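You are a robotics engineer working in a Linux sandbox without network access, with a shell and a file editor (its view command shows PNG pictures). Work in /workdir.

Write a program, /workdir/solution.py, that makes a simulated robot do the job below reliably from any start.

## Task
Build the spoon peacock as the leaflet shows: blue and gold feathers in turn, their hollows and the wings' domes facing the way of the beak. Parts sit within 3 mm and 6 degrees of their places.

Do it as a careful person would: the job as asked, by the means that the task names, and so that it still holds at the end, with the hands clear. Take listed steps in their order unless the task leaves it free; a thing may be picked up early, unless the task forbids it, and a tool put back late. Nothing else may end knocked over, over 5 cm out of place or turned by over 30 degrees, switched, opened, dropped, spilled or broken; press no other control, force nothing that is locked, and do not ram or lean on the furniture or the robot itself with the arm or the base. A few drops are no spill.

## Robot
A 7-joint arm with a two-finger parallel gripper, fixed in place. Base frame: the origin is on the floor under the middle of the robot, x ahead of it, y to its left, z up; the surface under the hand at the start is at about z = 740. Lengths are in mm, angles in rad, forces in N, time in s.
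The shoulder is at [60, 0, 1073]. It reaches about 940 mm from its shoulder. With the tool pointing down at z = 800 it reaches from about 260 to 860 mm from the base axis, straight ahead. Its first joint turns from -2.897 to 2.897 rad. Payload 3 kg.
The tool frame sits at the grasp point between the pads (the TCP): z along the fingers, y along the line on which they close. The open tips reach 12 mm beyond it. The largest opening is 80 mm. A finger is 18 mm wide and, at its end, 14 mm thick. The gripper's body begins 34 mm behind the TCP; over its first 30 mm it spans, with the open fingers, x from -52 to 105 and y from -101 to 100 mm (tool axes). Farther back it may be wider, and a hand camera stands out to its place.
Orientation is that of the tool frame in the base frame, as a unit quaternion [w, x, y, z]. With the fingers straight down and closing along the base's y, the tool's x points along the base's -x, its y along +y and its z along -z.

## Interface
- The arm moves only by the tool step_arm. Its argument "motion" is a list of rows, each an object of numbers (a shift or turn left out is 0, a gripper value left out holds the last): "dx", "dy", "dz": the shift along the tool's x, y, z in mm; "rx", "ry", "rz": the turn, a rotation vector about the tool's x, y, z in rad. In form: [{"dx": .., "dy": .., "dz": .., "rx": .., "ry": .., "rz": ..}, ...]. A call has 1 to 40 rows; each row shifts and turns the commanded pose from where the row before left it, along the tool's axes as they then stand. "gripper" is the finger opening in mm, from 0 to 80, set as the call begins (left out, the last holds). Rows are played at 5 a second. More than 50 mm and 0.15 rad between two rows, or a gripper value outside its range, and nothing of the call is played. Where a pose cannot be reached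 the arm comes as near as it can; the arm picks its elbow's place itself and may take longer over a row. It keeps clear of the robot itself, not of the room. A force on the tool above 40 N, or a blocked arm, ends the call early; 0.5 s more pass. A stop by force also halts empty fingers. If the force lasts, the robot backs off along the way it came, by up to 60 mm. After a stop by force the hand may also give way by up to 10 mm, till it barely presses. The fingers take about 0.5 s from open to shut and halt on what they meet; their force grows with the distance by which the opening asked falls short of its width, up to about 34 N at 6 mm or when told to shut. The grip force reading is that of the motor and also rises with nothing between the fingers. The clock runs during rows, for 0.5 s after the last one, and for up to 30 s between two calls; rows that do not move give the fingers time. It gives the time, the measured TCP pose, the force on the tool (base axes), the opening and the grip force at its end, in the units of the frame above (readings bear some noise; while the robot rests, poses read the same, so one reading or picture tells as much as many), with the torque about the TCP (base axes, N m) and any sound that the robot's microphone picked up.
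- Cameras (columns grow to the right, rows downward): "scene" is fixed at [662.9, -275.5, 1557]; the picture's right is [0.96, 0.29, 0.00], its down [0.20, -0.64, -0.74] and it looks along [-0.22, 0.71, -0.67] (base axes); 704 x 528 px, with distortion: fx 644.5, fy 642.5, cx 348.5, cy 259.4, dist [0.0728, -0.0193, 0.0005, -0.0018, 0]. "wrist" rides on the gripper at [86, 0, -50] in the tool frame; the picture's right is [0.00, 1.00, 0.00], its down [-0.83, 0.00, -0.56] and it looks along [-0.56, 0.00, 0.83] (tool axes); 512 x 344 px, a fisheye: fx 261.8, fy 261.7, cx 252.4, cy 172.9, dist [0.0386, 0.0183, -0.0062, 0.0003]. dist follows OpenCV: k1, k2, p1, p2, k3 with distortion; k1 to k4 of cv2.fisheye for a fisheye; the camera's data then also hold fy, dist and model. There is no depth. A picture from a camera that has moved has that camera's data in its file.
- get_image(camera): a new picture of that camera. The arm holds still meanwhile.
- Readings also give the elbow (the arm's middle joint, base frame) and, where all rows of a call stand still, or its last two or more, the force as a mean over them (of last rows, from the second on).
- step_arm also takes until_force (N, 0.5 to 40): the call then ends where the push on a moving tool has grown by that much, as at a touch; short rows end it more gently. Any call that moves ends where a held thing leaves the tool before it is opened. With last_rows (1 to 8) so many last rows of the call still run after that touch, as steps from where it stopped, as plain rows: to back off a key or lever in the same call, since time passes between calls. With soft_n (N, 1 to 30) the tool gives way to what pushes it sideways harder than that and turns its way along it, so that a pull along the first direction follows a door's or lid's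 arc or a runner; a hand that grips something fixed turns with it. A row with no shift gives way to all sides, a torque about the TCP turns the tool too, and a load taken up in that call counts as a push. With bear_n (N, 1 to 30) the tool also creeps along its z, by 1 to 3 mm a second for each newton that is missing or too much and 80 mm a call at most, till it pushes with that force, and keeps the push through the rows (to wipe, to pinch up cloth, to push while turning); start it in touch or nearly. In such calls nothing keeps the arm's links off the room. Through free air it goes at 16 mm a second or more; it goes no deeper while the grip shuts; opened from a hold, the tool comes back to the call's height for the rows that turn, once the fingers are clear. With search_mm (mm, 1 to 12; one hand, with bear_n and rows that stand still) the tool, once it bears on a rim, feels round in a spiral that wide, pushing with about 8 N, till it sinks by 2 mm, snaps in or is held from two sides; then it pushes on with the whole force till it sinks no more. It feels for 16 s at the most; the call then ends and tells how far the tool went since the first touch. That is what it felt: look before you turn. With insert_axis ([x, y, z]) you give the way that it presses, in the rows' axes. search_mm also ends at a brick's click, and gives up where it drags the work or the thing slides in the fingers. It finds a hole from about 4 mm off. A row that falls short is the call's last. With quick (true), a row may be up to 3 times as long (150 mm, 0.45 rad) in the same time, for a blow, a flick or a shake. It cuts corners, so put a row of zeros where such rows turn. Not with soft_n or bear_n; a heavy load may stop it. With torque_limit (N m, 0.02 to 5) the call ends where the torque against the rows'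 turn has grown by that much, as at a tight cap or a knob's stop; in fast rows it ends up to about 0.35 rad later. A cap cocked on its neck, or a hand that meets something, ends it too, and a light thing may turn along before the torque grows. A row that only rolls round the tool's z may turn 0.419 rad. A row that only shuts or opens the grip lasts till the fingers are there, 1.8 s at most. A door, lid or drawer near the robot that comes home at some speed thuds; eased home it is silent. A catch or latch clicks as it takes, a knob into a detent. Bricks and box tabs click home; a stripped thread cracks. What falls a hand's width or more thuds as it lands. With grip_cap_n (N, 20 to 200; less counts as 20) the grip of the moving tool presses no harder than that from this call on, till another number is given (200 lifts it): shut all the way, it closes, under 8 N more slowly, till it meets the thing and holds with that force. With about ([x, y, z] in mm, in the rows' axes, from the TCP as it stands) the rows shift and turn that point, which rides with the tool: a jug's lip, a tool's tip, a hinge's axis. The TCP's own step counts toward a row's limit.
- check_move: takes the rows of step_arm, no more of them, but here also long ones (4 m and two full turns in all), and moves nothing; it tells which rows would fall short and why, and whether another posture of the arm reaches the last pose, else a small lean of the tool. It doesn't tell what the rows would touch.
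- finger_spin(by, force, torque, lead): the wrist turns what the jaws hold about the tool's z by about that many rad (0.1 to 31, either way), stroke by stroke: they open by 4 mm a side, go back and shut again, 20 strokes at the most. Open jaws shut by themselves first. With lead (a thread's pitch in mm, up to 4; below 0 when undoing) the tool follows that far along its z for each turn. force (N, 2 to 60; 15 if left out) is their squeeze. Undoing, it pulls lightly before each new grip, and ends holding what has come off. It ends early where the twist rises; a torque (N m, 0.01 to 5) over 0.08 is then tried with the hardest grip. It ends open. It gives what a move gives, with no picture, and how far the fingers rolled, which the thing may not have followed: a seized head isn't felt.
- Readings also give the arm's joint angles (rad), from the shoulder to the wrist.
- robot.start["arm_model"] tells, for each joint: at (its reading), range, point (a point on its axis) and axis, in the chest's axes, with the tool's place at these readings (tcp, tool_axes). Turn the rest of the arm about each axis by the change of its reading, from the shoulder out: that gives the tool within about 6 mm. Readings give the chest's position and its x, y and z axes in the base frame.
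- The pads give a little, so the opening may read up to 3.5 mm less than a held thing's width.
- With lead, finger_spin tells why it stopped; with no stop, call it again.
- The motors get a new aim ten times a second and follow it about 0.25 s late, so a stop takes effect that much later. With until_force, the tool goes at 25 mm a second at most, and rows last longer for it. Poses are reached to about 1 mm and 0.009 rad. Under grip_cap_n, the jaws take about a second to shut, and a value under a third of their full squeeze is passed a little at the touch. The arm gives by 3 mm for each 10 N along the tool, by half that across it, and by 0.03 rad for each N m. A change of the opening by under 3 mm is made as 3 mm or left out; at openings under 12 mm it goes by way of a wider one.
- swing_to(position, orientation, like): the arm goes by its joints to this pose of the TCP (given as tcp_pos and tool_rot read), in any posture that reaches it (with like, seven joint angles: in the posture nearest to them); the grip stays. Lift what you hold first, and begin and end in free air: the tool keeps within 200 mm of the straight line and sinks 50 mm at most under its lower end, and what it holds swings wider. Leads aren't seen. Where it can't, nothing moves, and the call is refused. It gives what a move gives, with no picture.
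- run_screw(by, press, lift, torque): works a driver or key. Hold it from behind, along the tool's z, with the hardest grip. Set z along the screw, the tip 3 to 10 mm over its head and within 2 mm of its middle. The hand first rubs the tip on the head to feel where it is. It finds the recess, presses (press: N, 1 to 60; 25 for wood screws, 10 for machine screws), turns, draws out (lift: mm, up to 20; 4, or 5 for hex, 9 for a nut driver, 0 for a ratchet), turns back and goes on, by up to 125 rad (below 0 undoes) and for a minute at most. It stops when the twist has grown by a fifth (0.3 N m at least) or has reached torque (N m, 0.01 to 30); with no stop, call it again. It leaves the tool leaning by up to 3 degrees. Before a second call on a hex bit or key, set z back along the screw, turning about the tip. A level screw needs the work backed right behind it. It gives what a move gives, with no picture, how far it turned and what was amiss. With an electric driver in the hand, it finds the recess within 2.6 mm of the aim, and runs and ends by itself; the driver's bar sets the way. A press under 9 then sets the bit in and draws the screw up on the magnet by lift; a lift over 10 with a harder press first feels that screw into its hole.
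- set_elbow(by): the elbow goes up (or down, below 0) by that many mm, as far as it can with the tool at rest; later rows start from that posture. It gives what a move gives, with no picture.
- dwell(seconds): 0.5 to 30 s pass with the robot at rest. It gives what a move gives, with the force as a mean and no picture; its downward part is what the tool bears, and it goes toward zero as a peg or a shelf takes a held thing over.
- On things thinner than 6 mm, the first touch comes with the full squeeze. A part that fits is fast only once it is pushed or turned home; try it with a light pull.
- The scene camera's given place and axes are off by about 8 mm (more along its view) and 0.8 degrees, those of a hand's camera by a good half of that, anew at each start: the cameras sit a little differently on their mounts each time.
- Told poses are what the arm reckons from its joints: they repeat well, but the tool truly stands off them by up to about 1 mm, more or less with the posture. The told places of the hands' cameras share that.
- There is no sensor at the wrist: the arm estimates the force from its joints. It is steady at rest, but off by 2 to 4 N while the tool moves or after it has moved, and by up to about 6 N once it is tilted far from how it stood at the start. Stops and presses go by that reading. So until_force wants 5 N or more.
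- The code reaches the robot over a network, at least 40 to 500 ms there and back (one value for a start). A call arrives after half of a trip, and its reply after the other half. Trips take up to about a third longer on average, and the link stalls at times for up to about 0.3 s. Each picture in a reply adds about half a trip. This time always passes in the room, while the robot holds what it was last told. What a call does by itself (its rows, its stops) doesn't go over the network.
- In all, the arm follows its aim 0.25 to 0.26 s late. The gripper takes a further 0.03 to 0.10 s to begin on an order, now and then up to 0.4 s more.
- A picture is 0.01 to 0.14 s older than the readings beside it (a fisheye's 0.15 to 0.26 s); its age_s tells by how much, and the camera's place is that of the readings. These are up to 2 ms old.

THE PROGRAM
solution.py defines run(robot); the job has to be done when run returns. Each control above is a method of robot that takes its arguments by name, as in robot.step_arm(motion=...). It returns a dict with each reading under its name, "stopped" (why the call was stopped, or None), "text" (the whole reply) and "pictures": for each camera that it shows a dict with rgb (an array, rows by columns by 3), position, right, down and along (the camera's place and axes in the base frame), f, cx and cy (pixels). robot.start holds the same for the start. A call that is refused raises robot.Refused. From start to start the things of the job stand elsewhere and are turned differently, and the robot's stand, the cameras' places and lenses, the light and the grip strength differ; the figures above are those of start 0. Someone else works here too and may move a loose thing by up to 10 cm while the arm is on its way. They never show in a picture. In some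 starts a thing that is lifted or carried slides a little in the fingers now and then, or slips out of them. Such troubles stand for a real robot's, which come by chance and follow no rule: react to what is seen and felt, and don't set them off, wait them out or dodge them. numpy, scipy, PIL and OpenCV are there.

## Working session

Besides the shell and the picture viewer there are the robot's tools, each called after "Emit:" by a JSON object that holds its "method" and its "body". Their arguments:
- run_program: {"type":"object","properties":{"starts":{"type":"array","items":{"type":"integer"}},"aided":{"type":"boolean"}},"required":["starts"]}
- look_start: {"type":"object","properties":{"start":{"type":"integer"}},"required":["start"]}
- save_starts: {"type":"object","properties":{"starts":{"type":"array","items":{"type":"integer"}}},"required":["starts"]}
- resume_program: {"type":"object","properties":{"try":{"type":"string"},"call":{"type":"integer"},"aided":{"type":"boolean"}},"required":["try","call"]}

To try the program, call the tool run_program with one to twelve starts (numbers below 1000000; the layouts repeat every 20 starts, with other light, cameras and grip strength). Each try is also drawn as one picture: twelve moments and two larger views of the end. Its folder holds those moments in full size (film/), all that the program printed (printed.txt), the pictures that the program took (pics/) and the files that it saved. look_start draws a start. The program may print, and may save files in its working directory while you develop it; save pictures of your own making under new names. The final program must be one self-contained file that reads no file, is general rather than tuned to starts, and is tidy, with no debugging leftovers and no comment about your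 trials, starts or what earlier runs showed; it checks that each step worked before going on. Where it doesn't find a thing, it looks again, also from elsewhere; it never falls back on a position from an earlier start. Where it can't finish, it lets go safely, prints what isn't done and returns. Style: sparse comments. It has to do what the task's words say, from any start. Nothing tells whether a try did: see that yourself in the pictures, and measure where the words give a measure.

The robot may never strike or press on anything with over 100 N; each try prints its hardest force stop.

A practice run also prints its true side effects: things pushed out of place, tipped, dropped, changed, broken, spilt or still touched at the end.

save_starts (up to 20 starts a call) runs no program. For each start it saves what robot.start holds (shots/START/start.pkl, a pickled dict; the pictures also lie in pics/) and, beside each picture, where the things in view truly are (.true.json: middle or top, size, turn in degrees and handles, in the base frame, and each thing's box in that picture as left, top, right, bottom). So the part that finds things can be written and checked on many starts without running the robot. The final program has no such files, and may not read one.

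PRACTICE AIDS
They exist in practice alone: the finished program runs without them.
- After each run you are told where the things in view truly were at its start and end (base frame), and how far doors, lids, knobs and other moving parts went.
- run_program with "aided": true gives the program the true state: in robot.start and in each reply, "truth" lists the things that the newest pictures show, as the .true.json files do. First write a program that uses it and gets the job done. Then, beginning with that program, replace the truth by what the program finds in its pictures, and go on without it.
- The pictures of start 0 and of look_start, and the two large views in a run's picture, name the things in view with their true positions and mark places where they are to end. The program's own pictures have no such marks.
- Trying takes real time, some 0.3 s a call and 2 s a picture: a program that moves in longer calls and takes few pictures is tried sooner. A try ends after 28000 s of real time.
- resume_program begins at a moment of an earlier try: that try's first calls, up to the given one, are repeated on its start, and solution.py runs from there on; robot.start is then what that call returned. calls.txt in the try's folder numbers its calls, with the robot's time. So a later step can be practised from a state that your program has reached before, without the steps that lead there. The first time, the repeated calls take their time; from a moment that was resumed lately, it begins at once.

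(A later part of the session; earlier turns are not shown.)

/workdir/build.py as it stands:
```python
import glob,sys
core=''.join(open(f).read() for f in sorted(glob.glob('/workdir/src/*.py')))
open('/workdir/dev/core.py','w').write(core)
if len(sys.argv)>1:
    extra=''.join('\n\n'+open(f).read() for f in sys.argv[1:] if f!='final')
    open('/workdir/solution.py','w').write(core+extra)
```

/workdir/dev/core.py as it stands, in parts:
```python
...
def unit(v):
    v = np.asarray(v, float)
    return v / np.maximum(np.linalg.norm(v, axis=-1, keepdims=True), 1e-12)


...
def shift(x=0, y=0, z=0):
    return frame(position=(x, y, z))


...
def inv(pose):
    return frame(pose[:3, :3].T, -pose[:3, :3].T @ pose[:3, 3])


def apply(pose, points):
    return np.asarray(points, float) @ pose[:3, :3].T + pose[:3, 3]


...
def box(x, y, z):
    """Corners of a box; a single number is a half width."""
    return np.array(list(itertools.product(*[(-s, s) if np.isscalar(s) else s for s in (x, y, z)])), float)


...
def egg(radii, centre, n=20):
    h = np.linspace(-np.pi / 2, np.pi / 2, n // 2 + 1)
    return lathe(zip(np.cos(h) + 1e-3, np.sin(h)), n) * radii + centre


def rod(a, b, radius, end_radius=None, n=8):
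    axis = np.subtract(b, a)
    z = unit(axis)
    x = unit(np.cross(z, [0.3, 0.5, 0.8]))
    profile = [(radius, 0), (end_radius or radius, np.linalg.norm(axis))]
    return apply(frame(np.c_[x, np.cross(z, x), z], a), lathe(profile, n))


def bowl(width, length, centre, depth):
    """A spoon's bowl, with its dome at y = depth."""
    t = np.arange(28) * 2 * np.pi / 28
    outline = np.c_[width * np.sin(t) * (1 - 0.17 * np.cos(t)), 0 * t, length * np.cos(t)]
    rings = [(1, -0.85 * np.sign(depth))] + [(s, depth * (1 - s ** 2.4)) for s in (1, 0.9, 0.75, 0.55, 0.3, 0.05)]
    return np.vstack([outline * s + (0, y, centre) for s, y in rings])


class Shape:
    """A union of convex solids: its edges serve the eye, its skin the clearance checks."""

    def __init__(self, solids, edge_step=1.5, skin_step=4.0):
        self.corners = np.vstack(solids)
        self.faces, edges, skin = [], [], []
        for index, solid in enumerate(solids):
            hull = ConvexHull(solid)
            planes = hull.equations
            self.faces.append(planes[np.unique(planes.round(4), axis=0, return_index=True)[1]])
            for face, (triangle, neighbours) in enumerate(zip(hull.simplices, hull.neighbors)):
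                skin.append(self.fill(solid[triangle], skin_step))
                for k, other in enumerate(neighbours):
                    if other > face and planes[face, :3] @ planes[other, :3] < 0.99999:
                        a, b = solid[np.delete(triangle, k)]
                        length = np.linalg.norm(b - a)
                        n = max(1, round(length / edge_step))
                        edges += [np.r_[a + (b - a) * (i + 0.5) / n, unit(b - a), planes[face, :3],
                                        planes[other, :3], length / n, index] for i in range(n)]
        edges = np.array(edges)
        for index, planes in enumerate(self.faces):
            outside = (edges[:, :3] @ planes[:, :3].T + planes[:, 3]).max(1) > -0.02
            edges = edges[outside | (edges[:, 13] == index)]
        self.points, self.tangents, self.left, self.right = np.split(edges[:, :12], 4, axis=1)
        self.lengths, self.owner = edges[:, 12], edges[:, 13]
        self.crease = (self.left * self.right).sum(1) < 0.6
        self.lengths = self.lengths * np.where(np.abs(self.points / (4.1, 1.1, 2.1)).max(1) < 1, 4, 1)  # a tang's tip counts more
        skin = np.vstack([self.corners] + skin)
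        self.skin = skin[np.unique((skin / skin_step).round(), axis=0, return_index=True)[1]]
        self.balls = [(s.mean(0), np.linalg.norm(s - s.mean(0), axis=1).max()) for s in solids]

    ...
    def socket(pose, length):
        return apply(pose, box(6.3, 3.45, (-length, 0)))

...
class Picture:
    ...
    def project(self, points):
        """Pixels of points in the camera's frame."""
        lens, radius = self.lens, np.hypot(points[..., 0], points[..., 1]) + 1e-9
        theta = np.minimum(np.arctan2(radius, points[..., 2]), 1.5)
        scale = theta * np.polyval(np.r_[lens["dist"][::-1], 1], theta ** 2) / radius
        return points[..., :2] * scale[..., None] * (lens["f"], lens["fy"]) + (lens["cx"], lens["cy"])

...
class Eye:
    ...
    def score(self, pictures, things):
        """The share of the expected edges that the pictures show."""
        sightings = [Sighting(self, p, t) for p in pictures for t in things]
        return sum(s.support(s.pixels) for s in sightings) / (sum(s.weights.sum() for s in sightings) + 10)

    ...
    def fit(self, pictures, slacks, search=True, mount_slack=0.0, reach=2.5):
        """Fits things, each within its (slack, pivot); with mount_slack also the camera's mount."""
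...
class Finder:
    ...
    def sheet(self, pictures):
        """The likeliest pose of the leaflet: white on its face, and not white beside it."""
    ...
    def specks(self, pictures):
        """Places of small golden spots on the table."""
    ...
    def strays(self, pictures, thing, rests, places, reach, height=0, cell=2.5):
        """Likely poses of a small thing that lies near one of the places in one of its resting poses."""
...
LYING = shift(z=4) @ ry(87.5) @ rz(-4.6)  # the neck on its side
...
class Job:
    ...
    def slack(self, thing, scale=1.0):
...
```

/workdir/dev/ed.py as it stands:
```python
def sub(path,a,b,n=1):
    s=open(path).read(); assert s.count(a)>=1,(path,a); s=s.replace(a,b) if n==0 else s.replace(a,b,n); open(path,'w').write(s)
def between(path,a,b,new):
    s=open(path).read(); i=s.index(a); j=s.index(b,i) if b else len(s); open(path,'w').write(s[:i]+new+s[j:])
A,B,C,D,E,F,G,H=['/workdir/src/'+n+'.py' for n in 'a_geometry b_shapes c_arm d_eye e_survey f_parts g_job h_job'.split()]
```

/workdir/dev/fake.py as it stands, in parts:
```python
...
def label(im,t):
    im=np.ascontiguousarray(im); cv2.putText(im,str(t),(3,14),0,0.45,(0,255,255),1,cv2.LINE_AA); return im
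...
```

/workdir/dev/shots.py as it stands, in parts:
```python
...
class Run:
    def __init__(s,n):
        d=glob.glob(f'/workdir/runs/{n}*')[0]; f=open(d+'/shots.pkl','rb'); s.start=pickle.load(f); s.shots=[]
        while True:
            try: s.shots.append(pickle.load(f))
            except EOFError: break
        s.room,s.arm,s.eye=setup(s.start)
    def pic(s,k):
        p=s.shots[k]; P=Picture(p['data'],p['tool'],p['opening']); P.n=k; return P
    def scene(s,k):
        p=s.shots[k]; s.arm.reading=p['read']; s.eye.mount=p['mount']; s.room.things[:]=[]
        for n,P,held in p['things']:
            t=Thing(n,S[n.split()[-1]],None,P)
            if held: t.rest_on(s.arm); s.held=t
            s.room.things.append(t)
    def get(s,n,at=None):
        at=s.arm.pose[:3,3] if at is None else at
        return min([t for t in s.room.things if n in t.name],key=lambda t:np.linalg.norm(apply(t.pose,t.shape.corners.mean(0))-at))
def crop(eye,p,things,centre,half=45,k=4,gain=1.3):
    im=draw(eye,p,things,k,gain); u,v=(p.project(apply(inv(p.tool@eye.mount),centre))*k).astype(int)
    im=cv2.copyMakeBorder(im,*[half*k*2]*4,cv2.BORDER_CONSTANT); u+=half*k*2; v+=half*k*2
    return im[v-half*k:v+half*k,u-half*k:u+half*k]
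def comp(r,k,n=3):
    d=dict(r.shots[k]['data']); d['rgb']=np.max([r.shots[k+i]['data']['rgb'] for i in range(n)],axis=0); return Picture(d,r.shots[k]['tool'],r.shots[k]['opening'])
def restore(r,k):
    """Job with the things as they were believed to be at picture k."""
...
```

View /workdir/v/a.png

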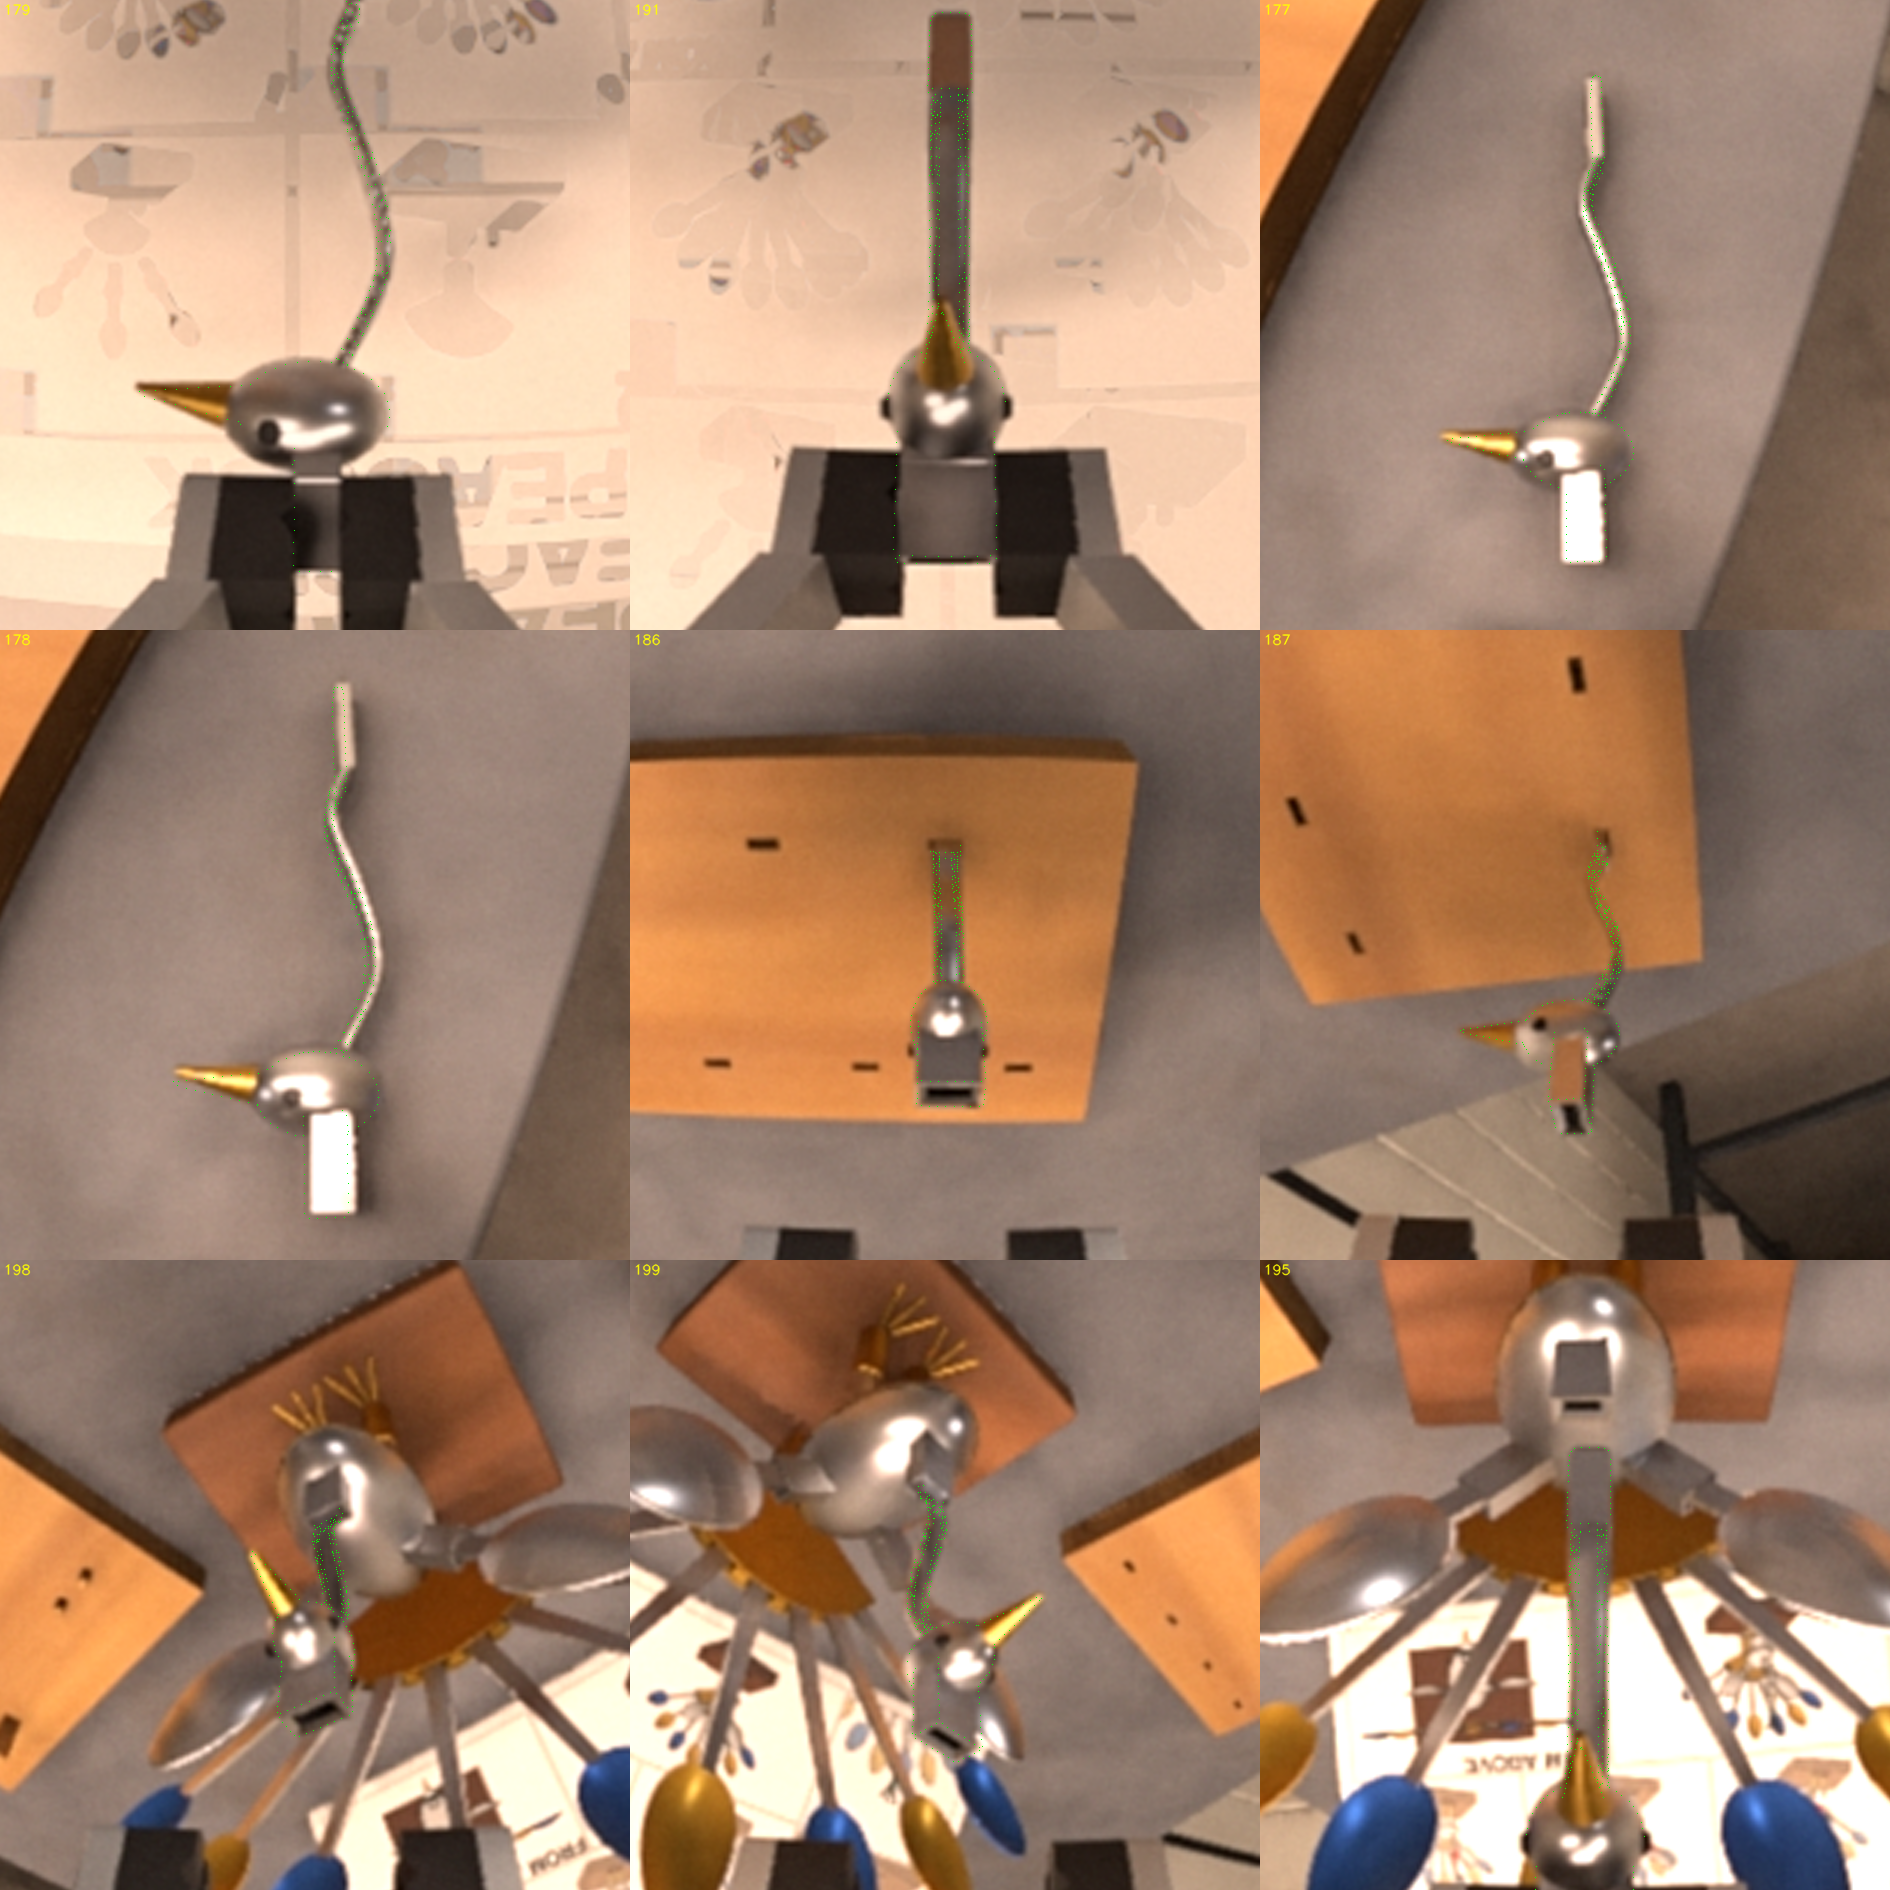

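```bash
cd /workdir && PYTHONPATH=dev python - <<'E'
from ed import *
sub(B,'''    def __init__(self, solids, edge_step=1.5, skin_step=4.0):''','''    def __init__(self, solids, edge_step=1.5, skin_step=4.0, seams=True):''')
sub(B,'''.max(1) > -0.02
''','''.max(1) > (-0.02 if seams else 0.02)
''')
sub(B,'''def bowl(width''','''def strap(knots, thickness):
    """Solids along (half width, y, z) knots, with an oval section."""
    knots = np.array(knots, float)
    across = np.cross(unit(np.gradient(knots * (0, 1, 1), axis=0)), (1, 0, 0))
    t = (np.arange(10)[:, None] + 0.5) * np.pi / 5
    rings = [knot * (0, 1, 1) + knot * (1, 0, 0) * np.cos(t) + thickness / 2 * way * np.sin(t)
             for knot, way in zip(knots, across)]
    return [np.vstack(pair) for pair in zip(rings, rings[1:])]


def bowl(width''')
E
python build.py; cat > dev/t23.py <<'E'
from shots import *
r=Run('021_start31'); D=[]
for k,k2 in ((179,182),(191,194)):
    r.scene(k2); P=comp(r,k); P.tool=r.arm.pose; D.append([[P],k2,r.held.local,True])
for ks,k2 in (((177,178),178),((186,187,188,189),189),((198,199),200)):
    r.scene(k2); D.append([[r.pic(k) for k in ks],k2,r.get('neck').pose,False])
def tang(length): return np.vstack([box(2.6, 0.5, (0, 0.1)), box(4, 1, (2, length))])
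Z=(20, 25, 29, 33, 39, 46, 52, 57, 62, 68, 76)
def shape(p):
    return Shape([tang(p[0]), egg(p[1:4],(0,p[4],p[5])), box(p[6],(p[7]-p[8],p[7]+p[8]),(85,p[9])), rod((0,-13,p[10]),(0,p[11],p[12]),p[13],0.3)]
       +strap(np.c_[np.linspace(p[14],p[15],11),p[17:28],Z],p[16]),seams=False)
p=np.array([21,8,10.5,7.3,-5.2,81.4,6.3,-4,3.45,102,80.4,-29.7,79.2,3.1,3.5,3.0,2.0, 0.6,-1.5,-2.4,-2.3,-0.4,2.3,3.9,4.4,4.1,1.8,-2.2])
def ev(p,fit=False):
    s=shape(p); out=[]
    for d in D:
        P,k2,pose,held=d; r.scene(k2); t=r.held if held else r.get('neck'); t.shape=s; t.local=pose
        if held: r.room.things[:]=[t]
        if fit: r.eye.fit(P,{t:((1,1,1,1.5,1.5,1.5),shift(z=60))},False); d[2]=t.local
        out.append(r.eye.score(P,[t]))
    return np.array(out)
for it,st in enumerate((.4,.3,.2)):
    b=ev(p,True); print(b,p.round(1).tolist(),flush=True); b=b@(2,2,1.5,1,1)
    for i in range(1,len(p)):
        for sg in (1,-1):
            ok=False
            while True:
                q=p.copy(); q[i]+=sg*st; v=ev(q)@(2,2,1.5,1,1)
                if v>b+.004: b,p,ok=v,q,True
                else: break
            if ok: break
print(ev(p,True),p.round(1).tolist())
ims=[]
for P,k2,pose,held in D:
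    r.scene(k2); t=r.held if held else r.get('neck'); t.shape=shape(p); t.local=pose
    if held: r.room.things[:]=[t]
    ims.append(crop(r.eye,P[-1],[t],apply(t.pose,(0,-5,60)),90,3,1.))
sheet(ims[:3],3,'/workdir/v/a.png')
E
time python dev/t23.py
```

```text
[0.53 0.67 0.48 0.49 0.42] [21.0, 8.0, 10.5, 7.3, -5.2, 81.4, 6.3, -4.0, 3.4, 102.0, 80.4, -29.7, 79.2, 3.1, 3.5, 3.0, 2.0, 0.6, -1.5, -2.4, -2.3, -0.4, 2.3, 3.9, 4.4, 4.1, 1.8, -2.2]
[0.58 0.7  0.49 0.49 0.43] [21.0, 8.8, 10.5, 7.3, -5.6, 81.4, 6.7, -4.0, 3.4, 102.0, 80.4, -29.3, 78.8, 3.1, 3.5, 3.0, 2.0, -0.2, -1.5, -2.8, -2.3, -0.4, 2.3, 3.9, 4.4, 4.1, 2.2, -2.2]
[0.56 0.72 0.5  0.5  0.42] [21.0, 8.5, 10.5, 7.3, -5.6, 81.4, 6.7, -4.0, 3.4, 102.0, 80.4, -29.3, 79.1, 3.1, 3.5, 3.0, 1.7, -0.2, -1.8, -2.8, -2.3, -0.4, 2.3, 3.9, 4.4, 4.1, 2.2, -2.2]
[0.58 0.72 0.51 0.5  0.43] [21.0, 8.5, 10.7, 7.5, -5.6, 81.4, 6.7, -4.0, 3.4, 102.0, 80.4, -29.3, 79.1, 3.3, 3.5, 3.0, 1.9, -0.0, -1.8, -2.6, -2.5, -0.2, 2.3, 3.9, 4.4, 4.3, 2.2, -2.4]
real	0m19.537s
user	0m37.332s
sys	0m0.275s
```

View /workdir/v/a.png

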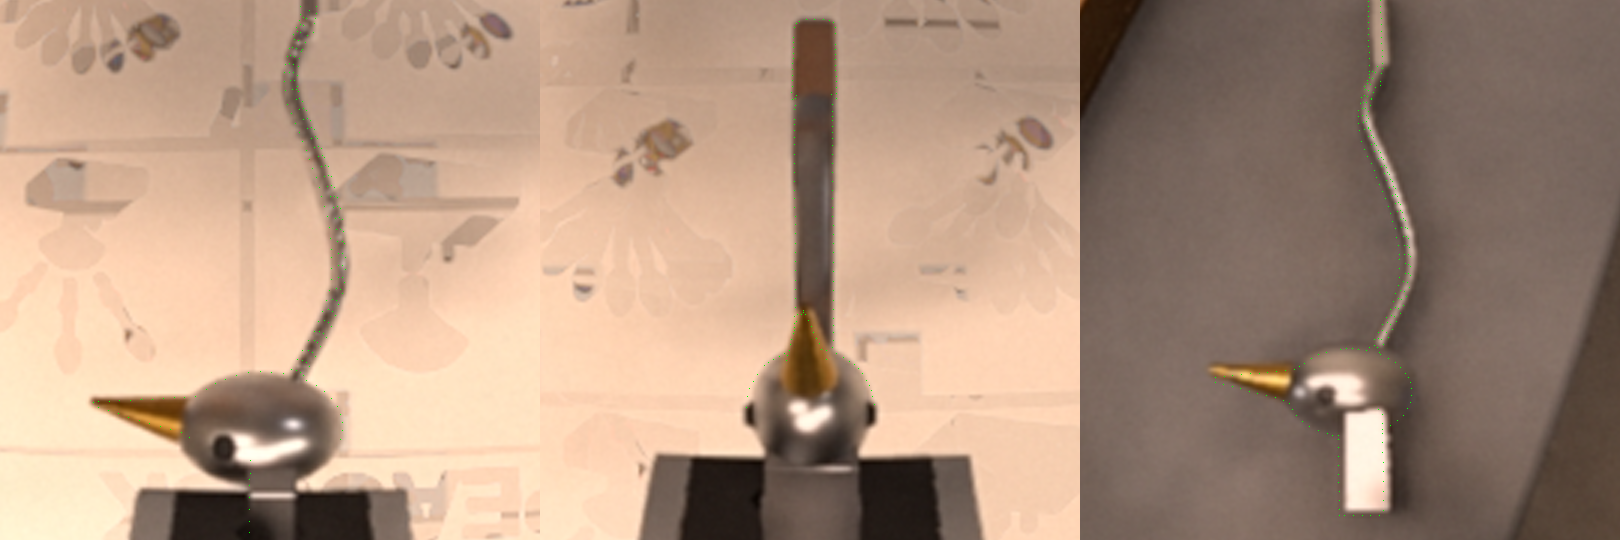

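```bash
cd /workdir && PYTHONPATH=dev python - <<'E'
from ed import *
between(B,'''    spine = list(zip(''','''    pins = ''','''    spine = np.c_[np.linspace(3.5, 3, 11), (0.2, -1.7, -2.6, -2.4, -0.3, 2.3, 3.9, 4.4, 4.2, 2.1, -2.3),
                  (20, 25, 29, 33, 39, 46, 52, 57, 62, 68, 76)]
''')
between(B,'''        "neck": Shape(''','''        "crest": ''','''        "neck": Shape([tang(21), egg((8.3, 10.6, 7.4), (0, -5.5, 81.4)), socket(shift(0, -4, 102), 17),
                       rod((0, -13, 80.4), (0, -29.4, 79.1), 3.2, 0.3)] + strap(spine, 1.9), seams=False),
''')
E
cat dev/ed.py; python build.py; cat > dev/t24.py <<'E'
from shots import *
ims=[]
for s in (31,40,41,42,43,44,45,46,47,48,49,50):
    r=Run(f'021_start{s}'); j=restore(r,14); P=[r.pic(k) for k in range(7)]
    c=[x for sh in r.shots[:7] for x in sh['truth'] if x['name']=='peacock neck'][0]['centre']
    best=min(P,key=lambda p:np.linalg.norm(p.project(apply(inv(p.tool@j.eye.mount),c))-(256,172)))
    im=np.clip(best.rgb[...,::-1],0,255).astype(np.uint8).copy(); u,v=best.project(apply(inv(best.tool@j.eye.mount),c)); cv2.circle(im,(int(u),int(v)),45,(0,255,0),1)
    ims.append(label(im,s))
sheet(ims,3,'/workdir/v/a.png')
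E
python dev/t24.py
```

```text
def sub(path,a,b,n=1):
    s=open(path).read(); assert s.count(a)>=1,(path,a); s=s.replace(a,b) if n==0 else s.replace(a,b,n); open(path,'w').write(s)
def between(path,a,b,new):
    s=open(path).read(); i=s.index(a); j=s.index(b,i) if b else len(s); open(path,'w').write(s[:i]+new+s[j:])
A,B,C,D,E,F,G,H=['/workdir/src/'+n+'.py' for n in 'a_geometry b_shapes c_arm d_eye e_survey f_parts g_job h_job'.split()]
```

View /workdir/v/a.png

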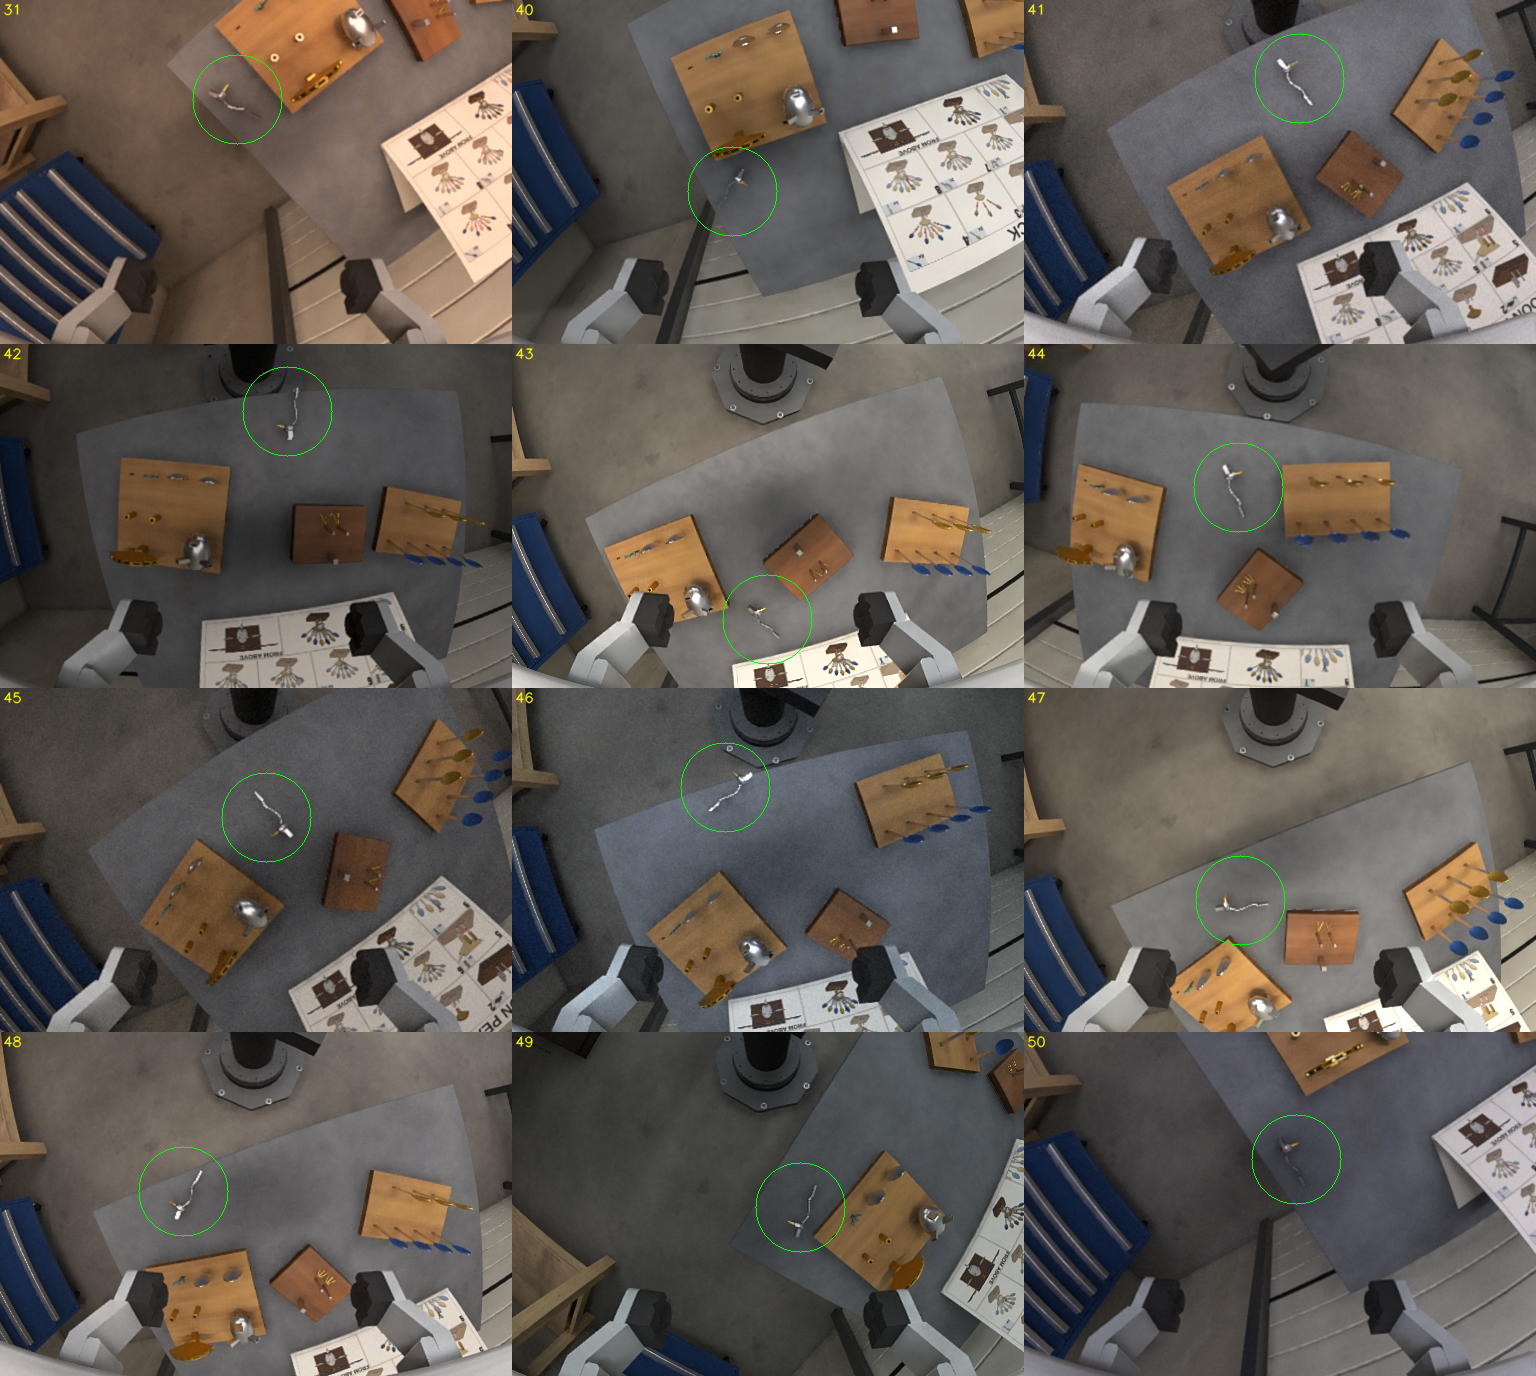

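```bash
cd /workdir && cat dev/worlds.py; cat > dev/t25.py <<'E'
from shots import *
for s in (31,40,41,42,43,44,45,46,47,48,49,50):
    r=Run(f'021_start{s}'); j=restore(r,14); P=[r.pic(k) for k in range(7)]; t0=time.time()
    c=np.array([x for sh in r.shots[:7] for x in sh['truth'] if x['name']=='peacock neck'][0]['centre'])
    sp=j.finder.specks(P); row=f'{s} specks {[int(np.linalg.norm(p-c)) for p in sp]}'
    for m,p in j.finder.strays(P,j.neck,[LYING],[np.r_[j.finder.centre,0]],650):
        j.neck.pose=p; sc=j.eye.fit(P,{j.neck:j.slack(j.neck,2)})[0]
        row+=f' | {m:.2f} {sc:.2f}'+('*' if np.linalg.norm(apply(j.neck.pose,(0,-12,51))-c)<12 else '')
    print(row,round(time.time()-t0))
E
python dev/t25.py
```

```text
from fake import *
W={}
for n in ALL:
    d=load(n); r=R(); r.start=d['start']; j=Job(r); eye=j.eye
    P=[Picture(s['data'],s['tool'],s['opening']) for s in d['shots']]
    tp={}
    for s in d['shots']+[d['start']]: tp={**true_poses(s['truth']),**tp}
    for t in (j.block,j.rack,j.plinth): t.pose=tp[t.name]; j.room.things+=j.group(t)
    eye.fit(P,{t:level(1,.5,.2) for t in (j.block,j.rack,j.plinth)},False,1.,8)
    c=j.finder.sheet(P)
    j.choose(P,j.leaflet,c,2); tp['leaflet']=j.leaflet.pose
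    ctr=tp['neck'][:3,3]; N=rz(bearing(tp['neck'][:,0])+70)@LYING; N=shift(*(ctr-apply(N,(0,-11.7,51)))[:2],740)@N
    j.neck.pose=N; j.room.things.append(j.neck); s=eye.fit(P,{j.neck:j.slack(j.neck,4)}); tp['neck']=j.neck.pose
    W[n%20]=tp; print(n,round(eye.score(P,[j.leaflet]),2),np.round(s,2),untwist(inv(c[0][1])@j.leaflet.pose).round(),untwist(tp['leaflet'])[[0,1,5]].round())
pickle.dump(W,open('worlds.pkl','wb'))
31 specks [28, 341, 552, 440] | 0.47 0.35 | 0.37 0.42* | 0.31 0.32 | 0.30 0.44 | 0.29 0.37 | 0.29 0.24 2
40 specks [567, 27, 391, 508] | 0.56 0.28 | 0.53 0.25 | 0.45 0.26 | 0.41 0.18 | 0.36 0.16 | 0.35 0.31* 2
41 specks [30, 707] | 0.52 0.47* | 0.46 0.31 | 0.34 0.23 | 0.33 0.22 | 0.33 0.34 | 0.32 0.24 2
42 specks [29] | 0.54 0.45* | 0.42 0.32 | 0.39 0.30 | 0.37 0.26 | 0.36 0.18 | 0.33 0.31 2
43 specks [719, 27, 572, 686] | 0.48 0.35* | 0.39 0.26 | 0.36 0.28 | 0.30 0.18 | 0.29 0.27 | 0.29 0.39 2
44 specks [28, 930, 819, 992] | 0.54 0.44* | 0.37 0.35 | 0.36 0.20 | 0.36 0.17 | 0.35 0.19 | 0.34 0.32 2
45 specks [32, 626] | 0.54 0.42* | 0.51 0.34 | 0.44 0.14 | 0.41 0.34 | 0.36 0.18 | 0.36 0.28 2
46 specks [31, 784, 643, 694] | 0.33 0.30 | 0.27 0.13 | 0.27 0.41 | 0.26 0.26 | 0.26 0.30 | 0.25 0.11 2
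47 specks [30, 523, 618] | 0.55 0.44* | 0.43 0.22 | 0.41 0.31 | 0.38 0.26 | 0.35 0.20 | 0.34 0.18 2
48 specks [31, 686, 717, 563] | 0.49 0.46* | 0.36 0.19 | 0.33 0.21 | 0.30 0.27 | 0.28 0.19 | 0.28 0.20 2
49 specks [33] | 0.58 0.31 | 0.49 0.42* | 0.43 0.30 | 0.42 0.28 | 0.40 0.29 | 0.36 0.27 2
50 specks [27, 497, 575, 655] | 0.42 0.36* | 0.40 0.26 | 0.39 0.33 | 0.38 0.25 | 0.34 0.19 | 0.32 0.28 2
```

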